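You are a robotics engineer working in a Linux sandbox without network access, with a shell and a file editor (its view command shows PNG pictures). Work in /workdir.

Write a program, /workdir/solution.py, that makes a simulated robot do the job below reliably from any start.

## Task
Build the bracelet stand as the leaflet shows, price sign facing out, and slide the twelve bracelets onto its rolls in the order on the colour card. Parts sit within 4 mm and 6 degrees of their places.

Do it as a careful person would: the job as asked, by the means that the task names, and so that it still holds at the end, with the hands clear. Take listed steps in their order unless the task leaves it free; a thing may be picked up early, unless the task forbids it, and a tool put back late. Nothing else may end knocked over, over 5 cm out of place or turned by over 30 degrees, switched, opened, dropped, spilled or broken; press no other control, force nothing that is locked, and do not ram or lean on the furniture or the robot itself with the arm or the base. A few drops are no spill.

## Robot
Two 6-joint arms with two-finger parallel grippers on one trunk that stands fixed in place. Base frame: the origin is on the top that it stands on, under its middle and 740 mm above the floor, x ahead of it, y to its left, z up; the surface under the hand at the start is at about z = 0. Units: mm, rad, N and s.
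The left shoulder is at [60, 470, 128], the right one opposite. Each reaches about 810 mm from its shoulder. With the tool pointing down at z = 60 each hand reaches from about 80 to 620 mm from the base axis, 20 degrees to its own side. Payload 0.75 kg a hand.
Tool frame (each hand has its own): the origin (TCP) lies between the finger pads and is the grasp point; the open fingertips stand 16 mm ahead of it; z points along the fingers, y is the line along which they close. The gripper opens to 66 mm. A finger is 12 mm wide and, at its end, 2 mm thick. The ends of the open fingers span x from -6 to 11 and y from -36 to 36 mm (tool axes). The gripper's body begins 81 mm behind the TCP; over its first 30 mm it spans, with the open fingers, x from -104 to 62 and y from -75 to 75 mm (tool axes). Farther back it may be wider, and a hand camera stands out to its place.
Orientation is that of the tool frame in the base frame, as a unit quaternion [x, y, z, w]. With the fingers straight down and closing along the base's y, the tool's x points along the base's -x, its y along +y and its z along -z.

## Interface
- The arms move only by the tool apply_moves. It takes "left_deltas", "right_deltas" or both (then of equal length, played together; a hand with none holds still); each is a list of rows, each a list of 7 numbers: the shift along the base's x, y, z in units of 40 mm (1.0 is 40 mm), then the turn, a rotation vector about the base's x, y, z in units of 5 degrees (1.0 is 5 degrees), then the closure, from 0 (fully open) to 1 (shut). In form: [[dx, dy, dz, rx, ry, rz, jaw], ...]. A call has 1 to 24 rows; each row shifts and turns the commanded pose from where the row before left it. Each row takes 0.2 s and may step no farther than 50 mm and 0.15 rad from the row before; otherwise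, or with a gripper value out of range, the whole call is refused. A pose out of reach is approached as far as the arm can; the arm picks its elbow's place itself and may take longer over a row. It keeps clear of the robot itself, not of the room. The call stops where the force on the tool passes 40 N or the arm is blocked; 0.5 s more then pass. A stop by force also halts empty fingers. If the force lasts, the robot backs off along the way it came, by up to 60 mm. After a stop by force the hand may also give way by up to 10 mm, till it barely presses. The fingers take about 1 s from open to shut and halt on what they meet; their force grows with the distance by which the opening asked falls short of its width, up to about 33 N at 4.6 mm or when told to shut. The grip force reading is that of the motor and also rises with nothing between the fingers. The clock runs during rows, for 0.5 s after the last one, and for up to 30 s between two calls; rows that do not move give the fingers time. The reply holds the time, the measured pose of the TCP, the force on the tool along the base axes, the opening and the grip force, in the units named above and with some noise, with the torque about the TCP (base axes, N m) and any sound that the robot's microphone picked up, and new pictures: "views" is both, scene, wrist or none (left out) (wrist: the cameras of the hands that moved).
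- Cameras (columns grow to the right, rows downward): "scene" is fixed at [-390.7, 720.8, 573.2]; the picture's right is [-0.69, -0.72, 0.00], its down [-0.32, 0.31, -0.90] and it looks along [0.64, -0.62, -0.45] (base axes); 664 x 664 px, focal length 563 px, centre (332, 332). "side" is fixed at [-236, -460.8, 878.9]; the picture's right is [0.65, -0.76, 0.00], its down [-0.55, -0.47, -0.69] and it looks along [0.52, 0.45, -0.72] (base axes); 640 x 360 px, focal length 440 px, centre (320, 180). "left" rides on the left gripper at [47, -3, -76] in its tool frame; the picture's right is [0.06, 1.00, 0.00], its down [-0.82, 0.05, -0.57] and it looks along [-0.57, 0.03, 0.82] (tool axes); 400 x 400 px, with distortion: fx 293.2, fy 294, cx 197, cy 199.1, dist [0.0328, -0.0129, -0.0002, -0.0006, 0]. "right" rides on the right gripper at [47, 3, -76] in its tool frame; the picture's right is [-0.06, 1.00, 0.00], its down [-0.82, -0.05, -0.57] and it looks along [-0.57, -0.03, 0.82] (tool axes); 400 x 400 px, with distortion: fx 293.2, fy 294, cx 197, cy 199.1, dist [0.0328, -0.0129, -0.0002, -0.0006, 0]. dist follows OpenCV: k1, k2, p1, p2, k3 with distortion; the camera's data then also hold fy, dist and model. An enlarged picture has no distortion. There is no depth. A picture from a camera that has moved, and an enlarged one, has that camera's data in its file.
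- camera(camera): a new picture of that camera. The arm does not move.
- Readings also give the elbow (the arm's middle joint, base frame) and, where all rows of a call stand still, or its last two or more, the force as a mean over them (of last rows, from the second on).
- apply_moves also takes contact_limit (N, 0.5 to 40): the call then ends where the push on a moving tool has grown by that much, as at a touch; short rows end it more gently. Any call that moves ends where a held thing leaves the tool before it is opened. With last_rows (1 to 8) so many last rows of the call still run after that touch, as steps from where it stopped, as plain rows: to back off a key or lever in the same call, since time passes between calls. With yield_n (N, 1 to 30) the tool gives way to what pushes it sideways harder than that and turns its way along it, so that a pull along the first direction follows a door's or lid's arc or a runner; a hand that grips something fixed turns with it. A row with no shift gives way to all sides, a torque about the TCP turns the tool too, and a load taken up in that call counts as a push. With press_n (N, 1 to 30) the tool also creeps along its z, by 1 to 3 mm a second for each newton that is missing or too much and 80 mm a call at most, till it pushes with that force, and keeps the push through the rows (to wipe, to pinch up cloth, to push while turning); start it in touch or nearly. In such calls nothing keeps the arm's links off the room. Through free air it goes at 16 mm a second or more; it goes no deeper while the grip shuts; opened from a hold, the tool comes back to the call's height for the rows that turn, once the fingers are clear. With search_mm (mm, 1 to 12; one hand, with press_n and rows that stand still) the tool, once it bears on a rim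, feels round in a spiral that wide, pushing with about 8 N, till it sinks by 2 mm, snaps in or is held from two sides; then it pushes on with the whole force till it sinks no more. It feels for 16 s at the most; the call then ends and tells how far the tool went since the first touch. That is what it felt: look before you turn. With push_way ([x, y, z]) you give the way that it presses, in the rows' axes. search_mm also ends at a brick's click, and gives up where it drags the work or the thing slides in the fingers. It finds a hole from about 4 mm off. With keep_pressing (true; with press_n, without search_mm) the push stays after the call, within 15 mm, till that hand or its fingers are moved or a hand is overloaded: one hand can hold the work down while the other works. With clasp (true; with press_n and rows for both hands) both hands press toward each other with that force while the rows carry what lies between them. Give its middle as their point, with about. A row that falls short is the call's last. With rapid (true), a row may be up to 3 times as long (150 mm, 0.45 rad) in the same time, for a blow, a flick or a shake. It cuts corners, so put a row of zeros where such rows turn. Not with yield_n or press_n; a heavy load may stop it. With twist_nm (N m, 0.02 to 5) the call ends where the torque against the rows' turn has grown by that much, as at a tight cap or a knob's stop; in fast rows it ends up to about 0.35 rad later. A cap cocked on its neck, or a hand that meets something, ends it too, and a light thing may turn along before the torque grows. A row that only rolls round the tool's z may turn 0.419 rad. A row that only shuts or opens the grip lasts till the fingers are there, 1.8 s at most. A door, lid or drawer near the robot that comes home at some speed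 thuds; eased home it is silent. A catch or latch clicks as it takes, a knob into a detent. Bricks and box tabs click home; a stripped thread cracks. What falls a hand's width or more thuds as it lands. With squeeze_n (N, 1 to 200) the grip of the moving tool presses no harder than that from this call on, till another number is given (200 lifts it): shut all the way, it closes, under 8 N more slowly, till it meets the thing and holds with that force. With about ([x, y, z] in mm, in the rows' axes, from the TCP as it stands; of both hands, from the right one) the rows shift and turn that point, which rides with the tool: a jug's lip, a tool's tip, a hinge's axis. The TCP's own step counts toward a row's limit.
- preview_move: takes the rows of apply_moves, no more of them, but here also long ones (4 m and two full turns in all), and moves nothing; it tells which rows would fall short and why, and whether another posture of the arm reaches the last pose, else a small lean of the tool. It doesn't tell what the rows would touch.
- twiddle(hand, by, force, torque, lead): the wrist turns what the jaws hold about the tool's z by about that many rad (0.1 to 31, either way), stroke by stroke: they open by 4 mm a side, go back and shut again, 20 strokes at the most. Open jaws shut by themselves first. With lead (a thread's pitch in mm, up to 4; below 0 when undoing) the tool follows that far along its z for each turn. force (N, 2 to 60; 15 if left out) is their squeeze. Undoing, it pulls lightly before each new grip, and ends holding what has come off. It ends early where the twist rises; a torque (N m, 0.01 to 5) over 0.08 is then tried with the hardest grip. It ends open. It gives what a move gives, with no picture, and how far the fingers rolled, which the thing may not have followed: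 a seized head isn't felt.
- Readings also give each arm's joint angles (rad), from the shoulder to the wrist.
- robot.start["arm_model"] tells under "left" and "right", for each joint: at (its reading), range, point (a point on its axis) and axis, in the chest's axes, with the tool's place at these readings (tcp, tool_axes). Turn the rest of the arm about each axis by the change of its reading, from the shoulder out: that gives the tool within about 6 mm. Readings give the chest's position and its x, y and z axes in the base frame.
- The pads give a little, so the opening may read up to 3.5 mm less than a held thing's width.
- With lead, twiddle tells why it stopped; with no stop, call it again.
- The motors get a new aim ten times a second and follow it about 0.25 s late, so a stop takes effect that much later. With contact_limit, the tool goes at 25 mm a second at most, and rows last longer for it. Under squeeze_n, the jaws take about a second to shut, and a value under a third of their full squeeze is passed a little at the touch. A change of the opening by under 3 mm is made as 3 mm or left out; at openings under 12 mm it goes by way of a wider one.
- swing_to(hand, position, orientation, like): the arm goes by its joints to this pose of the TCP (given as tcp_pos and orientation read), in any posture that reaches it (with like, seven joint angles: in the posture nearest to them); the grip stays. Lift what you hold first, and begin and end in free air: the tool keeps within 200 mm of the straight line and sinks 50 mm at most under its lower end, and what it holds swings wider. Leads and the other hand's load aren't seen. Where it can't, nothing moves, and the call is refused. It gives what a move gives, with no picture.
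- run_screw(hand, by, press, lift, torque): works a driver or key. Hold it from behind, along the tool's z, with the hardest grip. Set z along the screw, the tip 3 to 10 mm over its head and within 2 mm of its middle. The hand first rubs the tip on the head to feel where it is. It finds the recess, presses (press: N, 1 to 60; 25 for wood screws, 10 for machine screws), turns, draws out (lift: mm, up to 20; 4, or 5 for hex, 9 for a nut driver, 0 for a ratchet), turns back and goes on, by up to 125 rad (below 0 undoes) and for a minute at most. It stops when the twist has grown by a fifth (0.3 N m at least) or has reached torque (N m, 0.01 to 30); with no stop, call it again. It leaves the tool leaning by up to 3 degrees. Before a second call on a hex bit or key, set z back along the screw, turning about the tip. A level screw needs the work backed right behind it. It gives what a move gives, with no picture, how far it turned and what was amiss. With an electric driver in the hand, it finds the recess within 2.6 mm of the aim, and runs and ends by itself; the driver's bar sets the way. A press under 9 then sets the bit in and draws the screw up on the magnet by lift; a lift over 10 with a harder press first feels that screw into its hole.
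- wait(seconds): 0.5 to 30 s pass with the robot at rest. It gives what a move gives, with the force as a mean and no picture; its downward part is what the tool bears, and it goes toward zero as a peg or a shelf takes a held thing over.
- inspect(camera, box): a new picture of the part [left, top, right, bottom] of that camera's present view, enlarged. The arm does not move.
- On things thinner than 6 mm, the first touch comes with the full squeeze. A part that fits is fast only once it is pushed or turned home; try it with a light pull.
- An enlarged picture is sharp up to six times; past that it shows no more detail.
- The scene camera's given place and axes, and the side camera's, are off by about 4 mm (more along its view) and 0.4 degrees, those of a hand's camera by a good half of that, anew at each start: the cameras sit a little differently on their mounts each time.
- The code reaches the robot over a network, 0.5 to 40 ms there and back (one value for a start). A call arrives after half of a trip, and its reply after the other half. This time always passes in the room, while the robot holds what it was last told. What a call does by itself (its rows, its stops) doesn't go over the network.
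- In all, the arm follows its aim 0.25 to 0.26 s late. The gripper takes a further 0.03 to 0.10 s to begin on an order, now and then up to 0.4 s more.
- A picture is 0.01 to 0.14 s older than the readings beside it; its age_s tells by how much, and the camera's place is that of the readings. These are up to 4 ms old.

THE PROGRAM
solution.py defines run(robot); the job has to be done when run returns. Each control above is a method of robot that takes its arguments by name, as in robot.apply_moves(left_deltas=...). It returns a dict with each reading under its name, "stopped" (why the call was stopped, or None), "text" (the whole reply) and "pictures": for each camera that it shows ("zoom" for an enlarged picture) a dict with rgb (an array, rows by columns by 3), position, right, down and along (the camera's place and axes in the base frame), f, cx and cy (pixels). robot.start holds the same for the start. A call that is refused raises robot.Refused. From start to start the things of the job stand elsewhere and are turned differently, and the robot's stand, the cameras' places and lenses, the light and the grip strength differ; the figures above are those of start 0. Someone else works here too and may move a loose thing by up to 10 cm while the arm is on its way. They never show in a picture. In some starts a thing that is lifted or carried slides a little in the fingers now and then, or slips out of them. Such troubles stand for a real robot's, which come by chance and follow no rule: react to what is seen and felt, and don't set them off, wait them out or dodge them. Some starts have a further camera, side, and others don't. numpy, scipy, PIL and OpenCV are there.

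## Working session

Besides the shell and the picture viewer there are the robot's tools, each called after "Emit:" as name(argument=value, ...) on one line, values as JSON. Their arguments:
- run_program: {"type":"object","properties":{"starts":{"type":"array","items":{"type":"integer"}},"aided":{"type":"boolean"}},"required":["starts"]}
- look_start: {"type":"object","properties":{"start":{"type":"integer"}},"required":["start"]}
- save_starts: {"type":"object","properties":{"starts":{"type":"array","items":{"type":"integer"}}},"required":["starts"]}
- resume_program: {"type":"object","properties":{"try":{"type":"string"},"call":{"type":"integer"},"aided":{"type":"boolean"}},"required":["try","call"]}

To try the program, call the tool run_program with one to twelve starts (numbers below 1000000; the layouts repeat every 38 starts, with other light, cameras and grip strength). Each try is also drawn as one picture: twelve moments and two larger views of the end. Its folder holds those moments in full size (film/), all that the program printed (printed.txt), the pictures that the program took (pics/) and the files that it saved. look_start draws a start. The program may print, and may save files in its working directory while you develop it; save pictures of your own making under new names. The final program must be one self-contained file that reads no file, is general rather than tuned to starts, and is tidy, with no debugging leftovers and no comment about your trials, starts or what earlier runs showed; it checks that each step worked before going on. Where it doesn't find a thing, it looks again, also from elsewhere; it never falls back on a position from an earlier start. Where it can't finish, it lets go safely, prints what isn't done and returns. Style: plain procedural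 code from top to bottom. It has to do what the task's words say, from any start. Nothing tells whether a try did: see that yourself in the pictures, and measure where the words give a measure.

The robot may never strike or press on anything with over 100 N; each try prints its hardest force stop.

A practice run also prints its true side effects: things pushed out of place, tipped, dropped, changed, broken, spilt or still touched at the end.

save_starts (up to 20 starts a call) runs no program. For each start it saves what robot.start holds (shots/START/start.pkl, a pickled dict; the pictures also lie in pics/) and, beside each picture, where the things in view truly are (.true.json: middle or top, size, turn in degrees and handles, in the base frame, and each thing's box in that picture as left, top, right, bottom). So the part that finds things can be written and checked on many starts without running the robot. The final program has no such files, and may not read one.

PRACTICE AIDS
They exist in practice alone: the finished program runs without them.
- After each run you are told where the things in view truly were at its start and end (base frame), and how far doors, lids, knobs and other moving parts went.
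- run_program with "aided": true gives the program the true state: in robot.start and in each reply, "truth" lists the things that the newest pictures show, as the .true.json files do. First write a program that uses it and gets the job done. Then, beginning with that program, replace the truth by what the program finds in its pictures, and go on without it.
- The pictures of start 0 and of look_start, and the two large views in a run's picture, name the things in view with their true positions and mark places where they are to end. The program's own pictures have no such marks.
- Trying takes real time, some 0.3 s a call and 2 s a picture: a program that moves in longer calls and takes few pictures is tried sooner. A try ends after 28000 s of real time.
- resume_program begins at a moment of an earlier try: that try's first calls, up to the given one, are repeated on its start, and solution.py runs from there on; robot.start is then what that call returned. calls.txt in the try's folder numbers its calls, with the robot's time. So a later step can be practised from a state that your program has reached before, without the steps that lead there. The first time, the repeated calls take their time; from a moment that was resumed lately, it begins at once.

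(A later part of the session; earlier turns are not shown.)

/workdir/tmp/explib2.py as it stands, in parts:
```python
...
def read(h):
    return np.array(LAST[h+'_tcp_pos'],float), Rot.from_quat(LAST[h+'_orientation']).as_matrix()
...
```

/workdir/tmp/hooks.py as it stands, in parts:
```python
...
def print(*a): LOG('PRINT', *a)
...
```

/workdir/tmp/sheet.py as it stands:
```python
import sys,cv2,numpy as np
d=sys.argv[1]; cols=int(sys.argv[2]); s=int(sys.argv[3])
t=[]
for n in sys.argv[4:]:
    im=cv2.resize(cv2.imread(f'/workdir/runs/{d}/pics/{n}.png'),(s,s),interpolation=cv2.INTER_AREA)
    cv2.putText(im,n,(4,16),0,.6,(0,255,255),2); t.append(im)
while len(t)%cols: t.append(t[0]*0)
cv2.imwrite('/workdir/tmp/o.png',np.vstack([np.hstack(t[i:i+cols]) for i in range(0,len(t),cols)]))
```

```bash
cd /workdir; cat src/j_handle.py src/m_main.py
```

```text
# ---------------------------------------------------------------- taking and letting go

SQUEEZE = {'bracelet': 14}
# Where a hand that is in among things has to go, in a straight line, before it can travel.
WAY_OUT = {}
# Room on the table that the base is going to need.
KEEP_FREE = []


def tool_for(thing, pose):
    """The pose of the tool at which the thing that it holds has a given pose."""
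    return pose @ inv(thing['grip'])


def take(hand, thing, option, lift):
    """Looks at a thing from close by, grips it and lifts it."""
    go_home(other(hand))
    set_jaw(hand, opening_for(option['width']))
    thing['failed grasps'].append(thing['pose'] @ option['pose'])
    travel(hand, inverse(hand, thing['pose'] @ option['pose'] @ frame(-STAND_OFF * Z)))
    picture, known = look(hand), thing['pose']
    shown = refit(thing, [picture], (4, 4, 3, 1, 1, 3))
    SHOW(picture, 'take')
    seen, thing['pose'] = thing['pose'], known
    if not shown or norm((seen - known)[:3, 3]) > 5 + 3 * len(thing['failed grasps']):
        raise Setback('the %s is not where it was' % name_of(thing))
    goal = seen @ option['pose']
    WAY_OUT[hand] = goal @ frame(-STAND_OFF * Z)
    move(hand, goal @ frame(-STAND_OFF / 2 * Z))
    if gap(hand) - option['width'] < 9:
        settle(hand, goal @ frame(-20 * Z), goal[:3, 2], 1.5)
    for stage, speed in ((goal @ frame(-5 * Z), 10), (goal, 5)):
        move(hand, stage, speed=speed)
        LOG('   nearing', difference(tool_pose(hand), stage)[:3])
        if norm(difference(tool_pose(hand), stage)[:3]) > 5 + len(thing['failed grasps']):
            raise Setback('the fingers do not get to the %s' % name_of(thing))
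    LOG('   at grasp', difference(tool_pose(hand), goal)[:3], 'dislike', option['dislike'])
    set_jaw(hand, 0, squeeze_n=SQUEEZE.get(thing['kind'], 200))
    LOG('   gripped', gap(hand), READINGS[hand + '_gripper_force'])
    if not max(option['width'] - 6, 0.5) < gap(hand) < option['width'] + 2.5:
        set_jaw(hand, opening_for(option['width']))
        raise Setback('the fingers did not close on the %s as they should' % name_of(thing))
    thing.update(hand=hand, fitted=False, on=None, width=gap(hand), grip=inv(tool_pose(hand)) @ seen, eye=CAMERA_MOUNT[hand])
    thing['failed grasps'].clear()
    WAY_OUT[hand] = frame(lift) @ tool_pose(hand)
    leave(hand)


def leave(hand):
    if hand in WAY_OUT:
        move(hand, WAY_OUT.pop(hand), speed=12)


def let_go(thing):
    hand = thing['hand']
    thing.update(hand=None, lost=True)
    set_jaw(hand, opening_for(thing['width']))
    WAY_OUT[hand] = tool_pose(hand) @ frame(-STAND_OFF * Z)
    leave(hand)


def recover():
    """Gets the hands out from among the things, and notes what they have lost."""
    for hand in HANDS:
        for action in (lambda: play({hand: []}, rest=4), lambda: leave(hand)):
            thing = held_by(hand)
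            try:
                action()
            except Setback:
                pass
            if thing and gap(hand) < max(thing['width'] - 8, 0.5):
                print('The', name_of(thing), 'has slipped out.')
                thing.update(hand=None, lost=True, pose=on_table(thing['pose'][:3, 3] * (1, 1, 0), RESTS[thing['kind']][0]))


def best_plan(things, lift, place, carry, leeway=0):
    """Cost, hand, thing and grasp for bringing one of the things to a place; each hand prefers its own side."""
    plans = []
    for hand in HANDS:
        for thing in things:
            cost, option = best_grasp(hand, thing, lift, place, carry, leeway)
            plans.append((min(cost, 99) + norm(thing['pose'][:3, 3] - SHOULDER[hand]) / 100, hand, thing, option))
    return min(plans, key=lambda plan: plan[0])


def free_spots(thing, rests):
    """Poses on the table, clear of all else, where a thing could be put down; the handier ones first."""
    places = RANDOM.uniform((110, -400, -np.pi), (520, 400, np.pi), (2500, 3))
    poses = on_table(places, rests[RANDOM.integers(len(rests), size=len(places))])
    points = apply(poses, np.vstack([corners_of(*part[:3]) for part in PARTS[thing['kind']]]))
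    poses[:, 2, 3] -= points[..., 2].min(1).clip(min=0)
    room = np.min([distance_to(near, points * (1, 1, 0) + 10 * Z).min(1) for near in all_but(thing) + KEEP_FREE], 0)
    order = np.argsort(0.5 * np.abs(places[:, 1]) + 0.3 * norm(places[:, :2] - thing['pose'][:2, 3], axis=1) - 4 * room.clip(max=45))
    return poses[order][room[order] > 18]


def put_down(thing, spot):
    """Lowers a held thing until the table bears it, which is early if it has slid in the fingers."""
    hand = thing['hand']
    spot = easiest(thing, spot, LIFT)
    WAY_OUT.pop(hand, None)
    travel(hand, inverse(hand, tool_for(thing, frame(LIFT) @ spot)))
    WAY_OUT[hand] = tool_pose(hand)
    for height in (*range(35, 9, -5), *range(7, -12, -2)):
        move(hand, tool_for(thing, frame(height * Z) @ spot), speed=8)
        if READINGS[hand + '_ft_force'][2] > 8 or height < 10 and thing['pose'][2, 3] - spot[2, 3] - height > 2.5:
            break
    let_go(thing)
    thing.update(pose=spot, lost=False)


def easiest(thing, place, carry, leeway=1):
    """Of the poses in which a held thing fills a place, the one that suits the arm best."""
    ways = place @ SYMMETRY[thing['kind']]
    costs = effort(thing['hand'], tool_for(thing, ways), thing['width'], carry, all_but(thing), leeway)
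    return ways[costs.argmin()] if costs.min() < np.inf else None


def shift(thing, lift, usable):
    """Puts a thing down at a free spot; usable tells whether it would do there, given a leeway."""
    print('Moving the', name_of(thing), 'to a handier spot.')
    home, hand = thing['pose'], thing['hand']
    for k, spot in enumerate(free_spots(thing, PUT_DOWN[thing['kind']])[:400]):
        leeway = 0.8 * min(k // 60, 2)
        plan = None if hand else best_plan([thing], lift, spot, LIFT, leeway)
        if easiest(thing, spot, LIFT, leeway=0) is not None if hand else plan[3]:
            thing['pose'] = spot
            will_do = usable(leeway - 1.5)
            thing['pose'] = home
            if will_do:
                if not hand:
                    take(plan[1], thing, plan[3], lift)
                if easiest(thing, spot, LIFT) is not None:
                    return put_down(thing, spot)
                raise Setback('the %s lies badly in the hand' % name_of(thing))
    raise Setback('the %s is out of reach' % name_of(thing))


def persist(step, task, patience=7):
    """Repeats a step of a task, and starts afresh after each setback. Tells whether the task got done."""
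    complaints = []
    DEAD_ENDS.clear()
    for task['round'] in range(30):
        try:
            if the('base')['lost']:
                search(the('base'))
            if step(task):
                return True
        except (Setback, ValueError) as setback:
            print('Trying again:', setback)
            recover()
            complaints.append(str(setback))
            if complaints.count(complaints[-1]) > patience:
                break
    return False


# ---------------------------------------------------------------- the job

def read_card():
    """The bracelets' colours from left to right, for the lower roll and then the upper one."""
    card, pictures, votes = the('card'), [], np.zeros((len(CARD_BARS), len(COLOURS)))
    spots = np.array(CARD_BARS)[:, None] + RANDOM.uniform(-1, 1, (20, 3)) * (4, 0, 10) - 1.5 * Y
    hand = free_hand(card['pose'][:3, 3])
    for _ in range(5):
        view_things(hand, [(apply(card['pose'], spots.reshape(-1, 3)), None)], (300, 360), (35, 50), pictures)
        pictures.append(look(hand))
        if not refit(card, pictures[-1:], (10, 10, 3, 1, 1, 4)):
            pose = find('card', pictures[-1:], known=all_but(card))
            if pose is None:
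                continue
            card['pose'] = pose
        SHOW(pictures[-1], 'card')
        for vote, points in zip(votes, apply(card['pose'], spots)):
            pixels = project(pictures[-1], points[in_sight(pictures[-1], points, all_but(card))])[0]
            vote += [pixel_values(paint(pictures[-1], colour), pixels).sum() / len(points) for colour in COLOURS]
        colours, ranked = [COLOURS[k] for k in votes.argmax(1)], np.sort(votes)
        LOG('card', colours, ranked[:, -1], ranked[:, -2])
        if sorted(colours) == sorted(COLOURS * 2) and (ranked[:, -1] > 2 * ranked[:, -2] + 0.3).all():
            return colours
    raise Setback('the colour card cannot be read')


def stand_clear():
    """Puts down what the hands still hold, if need be just as it hangs in them, and takes them away from the work."""
    recover()
    KEEP_FREE.clear()
    for hand in HANDS:
        thing = held_by(hand)
        for rests in (PUT_DOWN[thing['kind']], [frame(-thing['pose'][:3, 3] * (1, 1, 0)) @ thing['pose']]) if thing else ():
            for spot in free_spots(thing, np.array(rests))[:60]:
                try:
                    if thing['hand'] and easiest(thing, spot, LIFT) is not None:
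                        put_down(thing, spot)
                except Setback:
                    recover()
        try:
            go_home(hand)
        except Setback as setback:
            print('Not done:', setback)


def run(robot):
    global ROBOT
    ROBOT = robot
    READINGS.update({name: value for name, value in robot.start.items() if name.startswith(HANDS)})
    jobs = []
    try:
        take_stock(get_bearings(), STOCK)
        jobs = plan_jobs(read_card())
        dump('s%d.pkl' % _N[0], jobs)
        if not persist(make_room, {'tows': 0}):
            stand_clear()
        for thing in THINGS:
            if thing['kind'] in ('roll', 'bracelet', 'sign') and not persist(keep_in_reach, {'part': thing}, patience=2):
                stand_clear()
        dump('s%d.pkl' % _N[0], jobs)
        for job in jobs:
            LOG('==', name_of(job), job.get('station', ''))
            if not persist(advance, job):
                raise Setback('the %s could not be fitted' % name_of(job))
            dump('s%d.pkl' % _N[0], jobs)
        print('The stand is built.')
    except Setback as setback:
        undone = [name_of(job) for job in jobs if not job.get('part', {}).get('fitted')]
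        print('Stopped: %s. Not done: %s.' % (setback, ', '.join(undone) or 'the whole job'))
    stand_clear()
```

```bash
cd /workdir; cat > tmp/t60.py <<'E'
import glob,re,numpy as np
rows=[]
for f in sorted(glob.glob('/workdir/runs/0[2-4]*/out.txt')):
    job=None; seq=[]
    L=open(f).read().split('\n')
    for i,l in enumerate(L):
        m=re.match(r'\[(\d+)\] == (.*)',l)
        if m: job=m.group(2).strip()
        if re.match(r'\[\d+\]\s+dip ',l):
            def parse(l):
                a=re.findall(r'\[([^\]]*)\]',l)
                return np.array(a[1].split(),float), np.array(a[2].split(','),float)
            try:
                seq=[parse(l)]; k=i+1
                while re.match(r'\[\d+\]\s+lower ',L[k]): seq.append(parse(L[k])); k+=1
            except Exception as e: continue
            res=''
            for l2 in L[k:k+60]:
                if 'PRINT' in l2 or 'off by' in l2: res=l2; break
            rows.append((f.split('/')[-2],job,seq,res))
print(len(rows))
good=[r for r in rows if 'off by' in r[3] and len(r[2])==3 and float(r[3].split('by')[1].split()[0])<3.5]
for kind in ('short post','tall post','sign'):
    g=[r for r in good if r[1]==kind]
    for s in range(3):
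        fz=np.array([r[2][s][1][2] for r in g]); dz=np.array([r[2][s][0][2] for r in g])
        print(kind,s,len(g),'fz',np.percentile(fz,[50,90,97,100]).round(1),'dz',np.percentile(dz,[50,90,97,100]).round(1))
for r in rows:
    if not any(r is g for g in good) or max(s[1][2] for s in r[2][:2])>9:
        print(r[0],r[1],[(round(s[0][2],1),s[1][2]) for s in r[2]],r[3][:70])
E
python3 tmp/t60.py | sed 's/np.float64//g; s/[()]//g' | cut -c1-150
```

```text
438
short post 0 95 fz [-0.9  0.5  1.2  2.5] dz [ 8.9 11.9 14.2 15.4]
short post 1 95 fz [-0.8  0.7  1.4  3.5] dz [0.6 2.2 3.1 5.1]
short post 2 95 fz [-0.1  2.   3.4  4.4] dz [0.6 2.3 3.  4.9]
tall post 0 91 fz [-0.9  0.6  0.8  1.7] dz [ 8.6 10.6 12.8 15.8]
tall post 1 91 fz [-1.   0.8  1.4  3.9] dz [0.2 1.4 2.2 4.7]
tall post 2 91 fz [0.  2.8 3.7 5.7] dz [0.7 2.1 3.2 5.4]
sign 0 82 fz [-1.   0.6  1.7  5.8] dz [ 8.7 10.6 11.1 11.9]
sign 1 82 fz [-0.7  1.5  3.2  7.1] dz [0.4 2.1 3.  3.4]
sign 2 82 fz [-0.2  3.7  6.1  9. ] dz [0.8 1.9 3.2 3.5]
023_start13 sign 0 [3.5, 3.3] [650]    off by 0.6 mm 4.3 deg
023_start13 sign 0 [1.1, -0.4] [650]    off by 0.6 mm 4.3 deg
023_start13 sign 0 [-1.2, -0.2] [650]    off by 0.6 mm 4.3 deg
023_start13 sign 1 [3.0, 4.8] [672] PRINT Trying again: the sign does not go in
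023_start13 sign 1 [4.0, 4.6] [672] PRINT Trying again: the sign does not go in
023_start13 sign 1 [8.4, 10.9] [672] PRINT Trying again: the sign does not go in
023_start13 sign 1 [12.2, 16.2] [672] PRINT Trying again: the sign does not go in
023_start13 sign 1 [3.4, 5.0] [690] PRINT Trying again: the sign does not go in
023_start13 sign 1 [4.1, 3.9] [690] PRINT Trying again: the sign does not go in
023_start13 sign 1 [8.7, 11.4] [690] PRINT Trying again: the sign does not go in
023_start13 sign 1 [11.6, 11.5] [690] PRINT Trying again: the sign does not go in
023_start13 sign 1 [3.0, 1.2] [710] PRINT Trying again: the sign does not go in
023_start13 sign 1 [3.4, 3.4] [710] PRINT Trying again: the sign does not go in
023_start13 sign 1 [8.1, 9.0] [710] PRINT Trying again: the sign does not go in
023_start13 sign 1 [11.8, 13.9] [710] PRINT Trying again: the sign does not go in
023_start13 sign 1 [3.2, 3.7] [763]    off by 0.6 mm 4.0 deg
023_start13 sign 1 [1.2, 0.6] [763]    off by 0.6 mm 4.0 deg
023_start13 sign 1 [-0.7, -0.8] [763]    off by 0.6 mm 4.0 deg
023_start13 sign 2 [2.7, 0.4] [796]    off by 0.6 mm 3.7 deg
023_start13 sign 2 [1.2, 0.5] [796]    off by 0.6 mm 3.7 deg
023_start13 sign 2 [-1.7, -1.9] [796]    off by 0.6 mm 3.7 deg
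023_start13 sign 3 [3.6, 1.6] [844]    off by 0.9 mm 4.0 deg
023_start13 sign 3 [3.1, 1.3] [844]    off by 0.9 mm 4.0 deg
023_start13 sign 3 [-0.1, -3.1] [844]    off by 0.9 mm 4.0 deg
023_start13 sign 4 [4.2, 5.6] [879]    off by 0.8 mm 3.7 deg
023_start13 sign 4 [1.5, 1.2] [879]    off by 0.8 mm 3.7 deg
023_start13 sign 4 [-1.2, -1.0] [879]    off by 0.8 mm 3.7 deg
023_start13 sign 5 [1.9, 2.2] [948]    off by 1.1 mm 1.5 deg
023_start13 sign 5 [1.0, 1.5] [948]    off by 1.1 mm 1.5 deg
023_start13 sign 5 [-2.3, -2.4] [948]    off by 1.1 mm 1.5 deg
023_start13 sign 6 [2.3, 1.6] [983]    off by 1.0 mm 4.2 deg
023_start13 sign 6 [-0.1, 1.7] [983]    off by 1.0 mm 4.2 deg
023_start13 sign 6 [-2.4, -1.6] [983]    off by 1.0 mm 4.2 deg
024_start17 short post [0.8, 0.7] [89]    off by 1.3 mm 0.8 deg
024_start18 short post [1.8, 0.4] [212]    off by 1.2 mm 0.8 deg
024_start18 tall post [3.8, 2.7] [447]    off by 1.2 mm 0.4 deg
024_start18 tall post [1.4, -2.5] [447]    off by 1.2 mm 0.4 deg
024_start18 sign [3.7, -2.3] [690]    off by 0.8 mm 1.4 deg
024_start18 sign [3.3, -1.3] [690]    off by 0.8 mm 1.4 deg
024_start2 short post [4.6, 2.0] [87] PRINT Trying again: the short post does not go in
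024_start2 short post [3.2, 1.7] [87] PRINT Trying again: the short post does not go in
024_start2 short post [13.1, 9.4] [87] PRINT Trying again: the short post does not go in
024_start2 short post [2.8, 0.0] [103] PRINT Trying again: the short post does not go in
024_start2 short post [1.6, -0.5] [103] PRINT Trying again: the short post does not go in
024_start2 short post [10.5, 7.7] [103] PRINT Trying again: the short post does not go in
024_start2 short post [2.1, 1.5] [131]    off by 0.5 mm 0.4 deg
024_start4 short post [2.3, -1.1] [137]    off by 0.9 mm 0.6 deg
024_start5 short post [2.0, 2.7] [107]    off by 1.2 mm 0.7 deg
024_start5 tall post [3.6, 2.9] [474]    off by 2.8 mm 1.8 deg
024_start5 tall post [0.3, -1.5] [474]    off by 2.8 mm 1.8 deg
024_start5 tall post [-0.7, -2.8] [504]    off by 1.2 mm 1.5 deg
024_start9 short post [0.7, -1.6] [95]    off by 1.3 mm 0.3 deg
024_start9 tall post [7.3, 1.9] [322] PRINT Trying again: the tall post does not go in
024_start9 tall post [7.3, 0.1] [322] PRINT Trying again: the tall post does not go in
024_start9 tall post [13.1, 2.5] [322] PRINT Trying again: the tall post does not go in
024_start9 tall post [3.8, 5.2] [350]    off by 1.5 mm 0.7 deg
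024_start9 tall post [1.6, -1.9] [350]    off by 1.5 mm 0.7 deg
024_start9 sign [2.1, -0.4] [619]    off by 1.3 mm 2.1 deg
026_start1 short post [0.8, -2.3] [92]    off by 0.5 mm 0.6 deg
026_start1 tall post [5.8, -1.5] [347] PRINT Trying again: the tall post does not go in
026_start1 tall post [7.2, 0.8] [347] PRINT Trying again: the tall post does not go in
026_start1 tall post [14.0, 0.9] [347] PRINT Trying again: the tall post does not go in
026_start1 tall post [3.4, 1.1] [374]    off by 1.3 mm 0.5 deg
026_start1 tall post [0.2, -1.3] [374]    off by 1.3 mm 0.5 deg
026_start1 sign [2.3, -1.8] [649]    off by 0.9 mm 2.0 deg
026_start17 short post [1.8, -0.4] [128]    off by 0.7 mm 0.9 deg
026_start17 tall post [1.3, -1.7] [469]    off by 0.8 mm 1.4 deg
026_start17 sign [3.1, 1.6] [882]    off by 0.6 mm 0.6 deg
026_start17 sign [1.5, 0.7] [882]    off by 0.6 mm 0.6 deg
026_start2 short post [4.8, -1.2] [152] PRINT Trying again: the short post does not go in
026_start2 short post [4.2, -2.1] [152] PRINT Trying again: the short post does not go in
026_start2 short post [11.1, 2.9] [152] PRINT Trying again: the short post does not go in
026_start2 short post [3.9, 0.2] [169] PRINT Trying again: the short post does not go in
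026_start2 short post [0.9, -2.2] [169] PRINT Trying again: the short post does not go in
026_start2 short post [9.2, 5.0] [169] PRINT Trying again: the short post does not go in
026_start2 short post [1.5, -0.8] [204]    off by 0.8 mm 0.8 deg
026_start2 tall post [4.1, -2.3] [640] PRINT Trying again: the tall post does not go in
026_start2 tall post [5.6, 1.4] [640] PRINT Trying again: the tall post does not go in
026_start2 tall post [11.3, 3.4] [640] PRINT Trying again: the tall post does not go in
026_start2 tall post [3.6, 0.0] [667]    off by 0.8 mm 0.1 deg
026_start2 tall post [2.8, -1.0] [667]    off by 0.8 mm 0.1 deg
026_start3 short post [1.2, -1.3] [91]    off by 0.8 mm 1.2 deg
026_start3 tall post [3.3, -1.1] [331] PRINT Trying again: the tall post does not go in
026_start3 tall post [2.3, -1.1] [331] PRINT Trying again: the tall post does not go in
026_start3 tall post [13.8, 2.5] [331] PRINT Trying again: the tall post does not go in
026_start3 tall post [1.6, 2.4] [358]    off by 0.8 mm 1.5 deg
026_start3 sign [0.8, 0.0] [707]    off by 0.6 mm 2.9 deg
026_start4 short post [4.3, 0.2] [139]    off by 0.9 mm 0.4 deg
026_start4 short post [2.1, -1.2] [139]    off by 0.9 mm 0.4 deg
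026_start4 tall post [3.6, 1.5] [429]    off by 0.9 mm 0.7 deg
026_start4 tall post [1.0, -0.9] [429]    off by 0.9 mm 0.7 deg
026_start4 sign [2.1, -1.0] [686]    off by 0.9 mm 1.1 deg
026_start5 short post [-0.3, 2.9] [127]    off by 0.8 mm 0.8 deg
026_start5 tall post [8.1, 8.9] [428] PRINT Trying again: the tall post does not go in
026_start5 tall post [6.2, 6.7] [428] PRINT Trying again: the tall post does not go in
026_start5 tall post [12.5, 10.0] [428] PRINT Trying again: the tall post does not go in
026_start5 tall post [2.1, 0.4] [452]    off by 1.6 mm 0.7 deg
026_start5 sign [4.3, 2.9] [757]    off by 0.7 mm 2.9 deg
026_start5 sign [2.8, 1.0] [757]    off by 0.7 mm 2.9 deg
026_start6 short post [4.2, 0.2] [95]    off by 0.7 mm 0.7 deg
026_start6 short post [1.7, -0.9] [95]    off by 0.7 mm 0.7 deg
026_start6 tall post [4.1, -2.4] [393] PRINT Trying again: the tall post does not go in
026_start6 tall post [5.2, 0.8] [393] PRINT Trying again: the tall post does not go in
026_start6 tall post [13.1, 3.2] [393] PRINT Trying again: the tall post does not go in
026_start6 tall post [2.0, 0.6] [423]    off by 0.8 mm 1.2 deg
026_start6 sign [1.9, -1.1] [658]    off by 0.8 mm 4.5 deg
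026_start7 short post [4.4, 1.5] [94]    off by 0.7 mm 0.4 deg
026_start7 short post [3.3, 1.0] [94]    off by 0.7 mm 0.4 deg
026_start7 tall post [5.1, -1.2] [331] PRINT Trying again: the tall post does not go in
026_start7 tall post [4.2, -1.4] [331] PRINT Trying again: the tall post does not go in
026_start7 tall post [11.7, 6.4] [331] PRINT Trying again: the tall post does not go in
026_start7 tall post [0.5, -0.4] [360]    off by 0.8 mm 0.2 deg
026_start7 sign [2.9, -3.9] [662] PRINT Trying again: the sign does not go in
026_start7 sign [6.2, 1.9] [662] PRINT Trying again: the sign does not go in
026_start7 sign [12.7, 2.4] [662] PRINT Trying again: the sign does not go in
026_start7 sign [3.2, -1.1] [696]    off by 0.9 mm 4.1 deg
026_start7 sign [1.5, 0.4] [696]    off by 0.9 mm 4.1 deg
035_start41 tall post [10.7, -0.3, 4.3, 3.9, 7.2, 4.5] [507] PRINT Trying again: the tall post does not go in
035_start45 short post [16.4, 1.8, 10.4, 6.1] [110] PRINT Trying again: the short post does not go in
035_start48 short post [16.1, 3.2, 9.6, 14.9] [124] PRINT Trying again: the short post does not go in
035_start48 short post [17.1, 7.3] [140] PRINT Trying again: the short post does not go in
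035_start48 short post [17.0, 10.5] [175] PRINT Trying again: the short post does not go in
035_start48 short post [16.6, 6.9] [193] PRINT Trying again: the short post does not go in
035_start48 short post [17.3, 9.8] [209] PRINT Trying again: the short post does not go in
035_start48 short post [16.5, 11.9] [250] PRINT Trying again: the short post does not go in
035_start48 short post [17.5, 8.4] [267] PRINT Trying again: the short post does not go in
035_start48 short post [16.6, 4.6] [287] PRINT Trying again: the short post does not go in
036_start41 tall post [20.7, 4.7] [467] PRINT Trying again: the tall post does not go in
036_start41 sign [19.7, 11.3] [936] PRINT Trying again: the sign does not go in
036_start44 short post [20.2, 5.5] [85] PRINT Trying again: the short post does not go in
036_start44 short post [18.1, 2.5] [101] PRINT Trying again: the short post does not go in
036_start57 tall post [14.0, -0.7, 7.2, 6.5] [465] PRINT Trying again: the tall post does not go in
038_start114 sign [23.1, 15.5] [828] PRINT Trying again: the sign does not go in
038_start118 sign [24.2, 14.9] [809] PRINT Trying again: the sign does not go in
038_start119 sign [20.1, 13.2] [778] PRINT Trying again: the sign does not go in
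038_start119 sign [19.8, 14.7] [793] PRINT Trying again: the sign does not go in
038_start119 sign [19.8, 18.1] [808] PRINT Trying again: the sign does not go in
039_start152 sign [8.4, 0.7, 0.6, -1.9, -1.0, 0.6] [872] PRINT Looking for the sign
039_start157 sign [20.5, 13.2] [761] PRINT Trying again: the sign does not go in
039_start159 short post [17.8, 1.5] [109] PRINT Trying again: the short post does not go in
039_start169 short post [20.3, 1.0] [151] PRINT Trying again: the short post does not go in
039_start175 sign [17.4, 8.5] [950] PRINT Trying again: the sign does not go in
040_start193 sign [21.2, 13.1] [695] PRINT Trying again: the sign does not go in
040_start193 sign [11.0, -0.5, 2.0, -1.1, 4.2, 3.8] [707] PRINT Trying again: the sign does not show in its socket
040_start196 sign [21.6, 10.7] [612] PRINT Trying again: the sign does not go in
041_start202 sign [18.4, 4.2] [652] PRINT Trying again: the sign does not go in
041_start202 sign [19.7, 12.2] [662] PRINT Trying again: the sign does not go in
041_start203 short post [22.0, 14.2] [110] PRINT Trying again: the short post does not go in
043_start248 sign [6.2, 0.3, 0.9, -0.7, 0.3, 0.6] [663] PRINT Trying again: the sign does not show in its socket
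043_start248 sign [6.3, -0.2, -0.4, -2.5, 2.5, -1.3] [675] PRINT Trying again: the sign does not show in its socket
043_start249 sign [8.0, -0.9, 1.4, -0.7, 2.8, 0.9] [657] PRINT Trying again: the sign does not show in its socket
043_start249 sign [10.5, -0.8, -2.2, -1.7, -0.2, -0.2] [670] PRINT Trying again: the sign does not show in its socket
046_start290 short post [20.5, 2.9] [159] PRINT Trying again: the short post does not go in
046_start290 short post [19.1, 3.5] [178] PRINT Trying again: the short post does not go in
048_start311 sign [21.0, 8.5] [686] PRINT Trying again: the sign does not go in
```

```bash
cd /workdir; cat > tmp/t61.py <<'E'
import glob,re,numpy as np
rows=[]
for f in sorted(glob.glob('/workdir/runs/03[5-9]*/out.txt')+glob.glob('/workdir/runs/04*/out.txt')):
    job=None
    L=open(f).read().split('\n'); i=0
    while i<len(L):
        l=L[i]
        m=re.match(r'\[(\d+)\] == (.*)',l)
        if m: job=m.group(2).strip()
        if job=='roll' and re.match(r'\[\d+\]\s+lower ',l):
            seq=[]
            while re.match(r'\[\d+\]\s+lower ',L[i]):
                a=re.findall(r'\[([^\]]*)\]',L[i]); seq.append((float(a[1].split()[2]),float(a[2].split(',')[2]))); i+=1
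            res=next((x for x in L[i:i+60] if 'PRINT' in x or 'off by' in x),'')
            rows.append((f.split('/')[-2],seq,res))
        i+=1
good=[r for r in rows if 'off by' in r[2] and len(r[1])==5 and float(r[2].split('by')[1].split()[0])<3.5]
print(len(rows),len(good))
for s in range(5): print(s,np.percentile([r[1][s][1] for r in good],[50,90,97,100]).round(1))
for r in rows:
    if r not in good: print(r[0],r[1],r[2][:70])
E
python3 tmp/t61.py; grep -n "def ease" -A12 src/f_motion.py; grep -n "def move" -A32 src/f_motion.py; grep -n "def settle" -A22 src/f_motion.py; grep -n "^def find" -A45 src/d_find.py; grep -n "RESTS\b" src/*.py | head; cat tmp/hooks.py | head -70
```

```text
131 129
0 [-1.6  0.2  1.8  3. ]
1 [-1.8  0.6  1.2  1.9]
2 [-1.7  0.3  1.4  6.6]
3 [-1.6  0.5  1.7  2.4]
4 [-1.3  1.1  2.6  5.1]
039_start152 [(0.26, 1.4), (1.05, -1.5), (-2.06, 0.2), (0.31, -4.8), (-1.25, 0.0)] [537]    off by 4.3 mm 0.6 deg
048_start326 [(1.91, -3.3), (4.15, -0.3), (7.9, 2.6)] [393] PRINT Trying again: the roll does not go in
157:def ease(hand):
158-    """Takes the push off a hand that was aimed beyond what it touches."""
159-    move(hand, tool_pose(hand), speed=8, in_touch=True)
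160-
161-
162-def settle(hand, goal, way, tolerance):
163-    """Brings the tool to a pose with every joint arriving as it will go on when the tool moves along way."""
164-    q = inverse(hand, goal)
165-    run_up = 0.006 * np.sign(inverse(hand, frame(10 * way) @ goal) - q)
166-    for _ in range(5):
167-        play({hand: [q - run_up, q - run_up, q - run_up / 2, q]})
168-        miss = difference(tool_pose(hand), goal)
169-        LOG('   settle', miss[:3].round(1), (miss[3:] / DEG).round(1))
151:def move(hand, *goals, speed=20, in_touch=False, **options):
152-    path = straight(hand, AIM[hand] if in_touch else joints(hand), goals, speed)
153-    if not play({hand: path}, in_touch=in_touch, **options):
154-        raise Setback('the %s hand was stopped' % hand)
155-
156-
157-def ease(hand):
158-    """Takes the push off a hand that was aimed beyond what it touches."""
159-    move(hand, tool_pose(hand), speed=8, in_touch=True)
160-
161-
162-def settle(hand, goal, way, tolerance):
163-    """Brings the tool to a pose with every joint arriving as it will go on when the tool moves along way."""
164-    q = inverse(hand, goal)
165-    run_up = 0.006 * np.sign(inverse(hand, frame(10 * way) @ goal) - q)
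166-    for _ in range(5):
167-        play({hand: [q - run_up, q - run_up, q - run_up / 2, q]})
168-        miss = difference(tool_pose(hand), goal)
169-        LOG('   settle', miss[:3].round(1), (miss[3:] / DEG).round(1))
170-        if norm(np.cross(miss[:3], way)) + 0.15 * abs(miss[:3] @ way) + 40 * norm(miss[3:]) < tolerance:
171-            return
172-
173-
174-def set_jaw(hand, opening, **options):
175-    JAW[hand] = float(np.clip(1 - opening / 66, 0, 1))
176-    if opening == 0 or abs(gap(hand) - opening) > 2:
177-        play({hand: []}, rest=4, **options)
178-
179-
180-def view_from(hand, camera):
181-    """What is needed to tell which points a hand's camera would show from a pose."""
182-    view = {'pose': camera, 'f': 293, 'centre': np.array([198, 199]), 'hand': hand, 'gap': gap(hand),
183-            'rgb': np.empty((400, 400, 0)), 'balls': present_balls(other(hand))}
162:def settle(hand, goal, way, tolerance):
163-    """Brings the tool to a pose with every joint arriving as it will go on when the tool moves along way."""
164-    q = inverse(hand, goal)
165-    run_up = 0.006 * np.sign(inverse(hand, frame(10 * way) @ goal) - q)
166-    for _ in range(5):
167-        play({hand: [q - run_up, q - run_up, q - run_up / 2, q]})
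168-        miss = difference(tool_pose(hand), goal)
169-        LOG('   settle', miss[:3].round(1), (miss[3:] / DEG).round(1))
170-        if norm(np.cross(miss[:3], way)) + 0.15 * abs(miss[:3] @ way) + 40 * norm(miss[3:]) < tolerance:
171-            return
172-
173-
174-def set_jaw(hand, opening, **options):
175-    JAW[hand] = float(np.clip(1 - opening / 66, 0, 1))
176-    if opening == 0 or abs(gap(hand) - opening) > 2:
177-        play({hand: []}, rest=4, **options)
178-
179-
180-def view_from(hand, camera):
181-    """What is needed to tell which points a hand's camera would show from a pose."""
182-    view = {'pose': camera, 'f': 293, 'centre': np.array([198, 199]), 'hand': hand, 'gap': gap(hand),
183-            'rgb': np.empty((400, 400, 0)), 'balls': present_balls(other(hand))}
184-    return dict(view, free=free_pixels(view))
95:def find(kind, pictures, colour=None, known=None, spread=(4, 4, 3, 1, 1, 5), level=True):
96-    """The pose of a thing on the table that is not among the known ones, or None."""
97-    spots, known = paint_spots(kind, colour), THINGS if known is None else known
98-    layers = [{name: evidence(picture, name, known) for name in spots} for picture in pictures]
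99-    best, best_score = None, 0
100-    for rest in RESTS.get(kind, []):
101-        for pose in likely_places(kind, rest, spots, pictures, layers):
102-            if any((twin['kind'], twin['colour']) == (kind, colour) and norm((twin['pose'] - pose)[:3, 3]) < 25 for twin in known):
103-                continue
104-            scores = paint_scores(pose, spots, pictures, layers)
105-            clearest = np.argmax(scores / np.sqrt([norm(picture['pose'][:3, 3] - pose[:3, 3]) for picture in pictures]))
106-            motion, share, _ = align([{'kind': kind, 'colour': colour, 'pose': pose}], [pictures[clearest]], spread, known)
107-            LOG('  find', kind, colour, pose[:3, 3].round(), round(place_of(pose, rest)[2] / DEG), 'sum %.2f max %.2f share %.2f' % (scores.sum(), scores.max(), share))
108-            if share > 0.55 and scores[clearest] > 0.3 and scores.sum() * share ** 2 > best_score:
109-                best, best_score = motion @ pose, scores.sum() * share ** 2
110-                if level:
111-                    eye = pictures[clearest]['pose'][:3, 3]
112-                    best[:3, 3] += (best[:3, 3] - eye) * (rest[2, 3] - best[2, 3]) / (best[2, 3] - eye[2])
113-                    best = on_table(place_of(best, rest), rest)
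114-    return best
115-
116-
117:def find_holder(pictures):
118-    """The pose of the holder with the posts in it, turned so that oak shows where the tall post ends."""
119-    pose = find('full holder', pictures)
120-    if pose is not None:
121-        ways = pose @ turn(Z, np.array([0, np.pi]))
122-        ends = apply(ways, IN_HOLDER['tall post'] + RANDOM.uniform((-4, -4, 25), (4, 4, 75), (30, 3)))
123-        votes = [sum((pixel_values(paint(picture, 'oak'), project(picture, end)[0]) - 0.6) @ in_sight(picture, end, [])
124-                     for picture in pictures) for end in ends]
125-        LOG('holder', np.round(votes))
126-        return ways[np.argmax(votes)]
127-
128-
129:def find_leaflet(pictures):
130-    """The leaflet's pose: where a long strip of the table is hidden by paper, with none before or beside it."""
131-    def grid(xs, ys):
132-        return np.stack(np.meshgrid(xs, ys, 0., indexing='ij'), -1)[:, :, 0]
133-
134-    cells, window = grid(np.arange(300, 800, 5), np.arange(-800, 800, 5)), grid(*[np.arange(-290, 291, 5)] * 2)
135-    votes = np.array([pixel_values(evidence(picture, 'pale', THINGS), project(picture, cells)[0]) for picture in pictures])
136-    paper, best = votes.sum(0) / (np.abs(votes).sum(0) + 1), (0.7, None)
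137-    for heading in np.arange(-120, -59, 1.5) * DEG:
138-        x, y, _ = np.moveaxis(apply(turn(Z, -heading), window), -1, 0)
139-        strip = (np.abs(x) < 210) & (np.abs(y + 44) < 30)
140-        beside = (np.abs(x) < 260) & (np.abs(y + 64) < 50) & ~strip
141-        scores = cv2.filter2D(paper, -1, strip / strip.sum() - beside / beside.sum(), borderType=cv2.BORDER_CONSTANT)
142-        if scores.max() > best[0]:
143-            best = scores.max(), on_table(cells.reshape(-1, 3)[scores.argmax()] + heading * Z, RESTS['leaflet'][0])
144-    LOG('leaflet', best[0])
145-    if best[1] is not None:
146-        return align([{'kind': 'sheet', 'colour': None, 'pose': best[1]}], pictures, (10, 10, 1, 0.3, 0.3, 1.5))[0] @ best[1]
src/a_geometry.py:88:RESTS = {
src/a_geometry.py:100:PUT_DOWN = {'sign': RESTS['sign'][0][None], 'bracelet': np.array(RESTS['bracelet']),
src/a_geometry.py:101:            'roll': RESTS['roll'][0] @ turn(X, np.arange(4) * 90 * DEG),
src/a_geometry.py:102:            'short post': RESTS['short post'][0][None], 'tall post': RESTS['tall post'][0][None]}
src/d_find.py:100:    for rest in RESTS.get(kind, []):
src/d_find.py:143:            best = scores.max(), on_table(cells.reshape(-1, 3)[scores.argmax()] + heading * Z, RESTS['leaflet'][0])
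src/e_calib.py:50:        pose = on_table(start + values[:3] * (1, 1, DEG), RESTS['base'][0])
src/e_calib.py:61:    return on_table(start + values[:3] * (1, 1, DEG), RESTS['base'][0])
src/i_watch.py:206:            pose = on_table(place_of(poses[0]), RESTS['base'][0]) if poses else None
src/j_handle.py:75:                thing.update(hand=None, lost=True, pose=on_table(thing['pose'][:3, 3] * (1, 1, 0), RESTS[thing['kind']][0]))


import sys, builtins, pickle, time, traceback, os
np.set_printoptions(precision=2, suppress=True, linewidth=170)
_OUT = open('out.txt', 'w'); _N = [0, 0]; _T0 = time.time(); TRUTH = {}; _KEEP = []
def LOG(*a): builtins.print('[%d]' % _N[0], *a, file=_OUT, flush=True)
def SHOW(pic, tag, things=None):
    im = pic['rgb'][..., ::-1].clip(0, 255).astype(np.uint8).copy(); eye = pic['pose'][:3, 3]
    for t in (THINGS if things is None else things):
        if t['kind'] in ('trunk', 'foot'): continue
        P, W = edge_points(t, eye, max(.5, 5 * norm(t['pose'][:3, 3] - eye) / pic['f'])); s = in_sight(pic, P, THINGS)
        for u in project(pic, P[s])[0]: cv2.circle(im, tuple(np.int32(u * 16)), 8, (0, 255, 0), -1, cv2.LINE_AA, 4)
    _N[1] += 1; cv2.imwrite('v%03d_%s.jpg' % (_N[1], tag.replace(' ', '_')), im, [cv2.IMWRITE_JPEG_QUALITY, 88]); LOG('   view', _N[1], tag)
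def print(*a): LOG('PRINT', *a)
_call = call
def call(control, **a):
    r = _call(control, **a); _N[0] += 1
    if r.get('truth'): TRUTH['now'] = r['truth']
    if 'out of reach' in r['text'] or 'heard' in r['text'] or 'sound' in r['text']:
        LOG('TEXT', [l for l in r['text'].split('\n') if 'out of reach' in l or 'heard' in l or 'sound' in l])
    return r
def truth(name, near=None):
    c = [t for t in TRUTH.get('now', []) if name in t['name']]
    if near is not None: c = sorted(c, key=lambda t: norm(np.array(t['centre']) - near))[:1]
    return [(t['centre'], t['yaw'], t.get('tilt')) for t in c]
def dump(name='state.pkl', jobs=None):
    pickle.dump(dict(JOBS=jobs, THINGS=THINGS, JOINT_ERROR=JOINT_ERROR, CAMERA_MOUNT=CAMERA_MOUNT, TABLE_TINT=TABLE_TINT, JAW=JAW, AIM=AIM, READINGS=READINGS, N=_N[0]), open(name, 'wb'))
_run = run
def run(robot):
    try: _run(robot)
    except Exception: LOG(traceback.format_exc()); builtins.print(traceback.format_exc()[-600:])
    dump(); LOG('real time', round(time.time() - _T0), 'cpu', round(time.process_time()))
def restore(path):
    S = pickle.load(open(path, 'rb'))
    THINGS[:] = S['THINGS']; _N[0] = S['N']
    for t in THINGS: t.setdefault('lost', False); t.setdefault('failed grasps', [])
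    for k, v in S.items():
        if k not in ('THINGS', 'N', 'READINGS', 'JOBS'): globals()[k].update(v)
    return S.get('JOBS')
def begin(robot, path=None):
    global ROBOT
    ROBOT = robot; READINGS.update({k: v for k, v in robot.start.items() if k.startswith(HANDS)})
    if path: return restore(path)
def kind_of(kind): return [t for t in THINGS if t['kind'] == kind]
_align = align; _REC = []; _PIC = {}
def align(things, pictures, spread, others=None):
    res = _align(things, pictures, spread, others)
    if sys._getframe(1).f_code.co_name in ('refit', 'steady'):
        for p in pictures:
            key = p['rgb'][::40, ::40].tobytes()
            if key not in _PIC: _PIC[key] = p['rgb'].clip(0, 255).round().astype(np.uint8)
        _REC.append(dict(N=_N[0], things=[dict(t) for t in things], others=[dict(t) for t in others], spread=spread, res=res, tint=dict(TABLE_TINT),
                         pictures=[dict(p, rgb=_PIC[p['rgb'][::40, ::40].tobytes()], paints={}) for p in pictures]))
    return res
_run2 = run
def run(robot):
    _run2(robot); pickle.dump(_REC, open('aligns.pkl', 'wb'))
_call3 = call; _MOT = []
def call(control, **a):
    before = {h: read_joints(h) for h in HANDS}
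    r = _call3(control, **a)
    _MOT.append(dict(N=_N[0], control=control, args=a, before=before, after={h: read_joints(h) for h in HANDS}, clock=r.get('clock'), stopped=r.get('stopped'), short='out of reach' in r['text'],
                     held={h: held_by(h) and held_by(h)['kind'] for h in HANDS}, force={h: READINGS[h + '_ft_force'] for h in HANDS}, who=[f.name for f in traceback.extract_stack()[-5:-1]]))
    return r
_run3 = run
def run(robot):
    _run3(robot); pickle.dump(_MOT, open('motion.pkl', 'wb'))
```

```bash
cd /workdir; sed -n 86,103p src/a_geometry.py; sed -n 62,94p src/d_find.py; python3 tmp/sheet.py 050_start34 4 300 267_left 269_left 272_left 274_left 278_left 281_left 284_left 336_left 339_left 342_left 394_left 396_left; awk '$1>200 && $1<420 && $4!="apply_moves" && $4!="camera" {print}' runs/050_start34/calls.txt | tr '\n' ';'
```

```text
# The ways in which a thing can rest on the table.
LYING, LEANING = turn(Y, 90 * DEG), turn(X, -30 * DEG)
RESTS = {
    'base': [frame(15 * Z)],
    'full holder': [frame(12 * Z)],
    'short post': [frame(11 * Z) @ LYING, frame(57 * Z)],
    'tall post': [frame(11 * Z) @ LYING, frame(94.5 * Z)],
    'roll': [frame(21 * Z)],
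    'bracelet': [frame(10 * Z) @ LYING, frame(28.5 * Z)],
    'sign': [frame(22.5 * Z), frame(8 * Z) @ turn(X, 90 * DEG), frame(30 * Z) @ LYING],
    'rack': [frame(7 * Z)],
    'card': [frame(65 * Z) @ LEANING],
    'leaflet': [frame(132.6 * Z) @ LEANING],
}
PUT_DOWN = {'sign': RESTS['sign'][0][None], 'bracelet': np.array(RESTS['bracelet']),
            'roll': RESTS['roll'][0] @ turn(X, np.arange(4) * 90 * DEG),
            'short post': RESTS['short post'][0][None], 'tall post': RESTS['tall post'][0][None]}
LOOSE = (*PUT_DOWN, 'holder', 'rack')
    for picture, layer in zip(pictures, layers):
        pixels, eye = np.argwhere(layer[main] > 0.6)[:, ::-1], picture['pose'][:3, 3]
        rays = np.c_[(pixels - picture['centre']) / picture['f'], np.ones(len(pixels))] @ picture['pose'][:3, :3].T
        seeds.append((eye + rays * (rest[2, 3] - eye[2]) / np.minimum(rays[:, 2:], -0.01))[:, :2])
    seeds = np.vstack(seeds)
    seeds = np.unique((seeds[((seeds > TABLE_LOW) & (seeds < TABLE_HIGH)).all(1)] / 5).round(), axis=0) * 5
    if len(seeds) < 5:
        return []

    def score(places):
        facing = np.where(np.sin(places[..., 2]) < -0.6, 0, 9) if kind == 'card' else 0
        return paint_scores(on_table(places, rest), spots, pictures, layers).sum(0) - facing

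    count = int(np.clip(12 * len(seeds), 1000, 5000))
    places = np.c_[RANDOM.choice(seeds, count) + RANDOM.normal(0, size / 2.5, (count, 2)), RANDOM.uniform(-np.pi, np.pi, count)]
    scores = score(places)
    for keep, scatter in ((24, 0.2), (16, 0.12), (8, 0.08), (5, 0.05), (4, 0.03), (3, 0.015)):
        places = distinct(places[np.argsort(-scores)], size, keep)
        tries = places + RANDOM.normal(0, scatter, (36, len(places), 3)) * (size, size, 1.5)
        tries[0], tries[1] = places, places + (0, 0, np.pi)
        scores = score(tries)
        places, scores = tries[scores.argmax(0), np.arange(len(places))], scores.max(0)
    return [on_table(place, rest) for place, value in zip(places, scores) if value > max(0.3, 0.7 * scores.max())]


def distinct(places, size, count):
    kept = []
    while len(places) and len(kept) < count:
        kept.append(places[0])
        places = places[(norm(places[:, :2] - places[0, :2], axis=1) > size / 3) | (np.cos(places[:, 2] - places[0, 2]) < 0.85)]
    return np.array(kept)


373 662.1 s inspect;376 670.5 s inspect;389 704.4 s inspect;392 713.5 s inspect;412 756.9 s inspect;415 766.1 s inspect;
```

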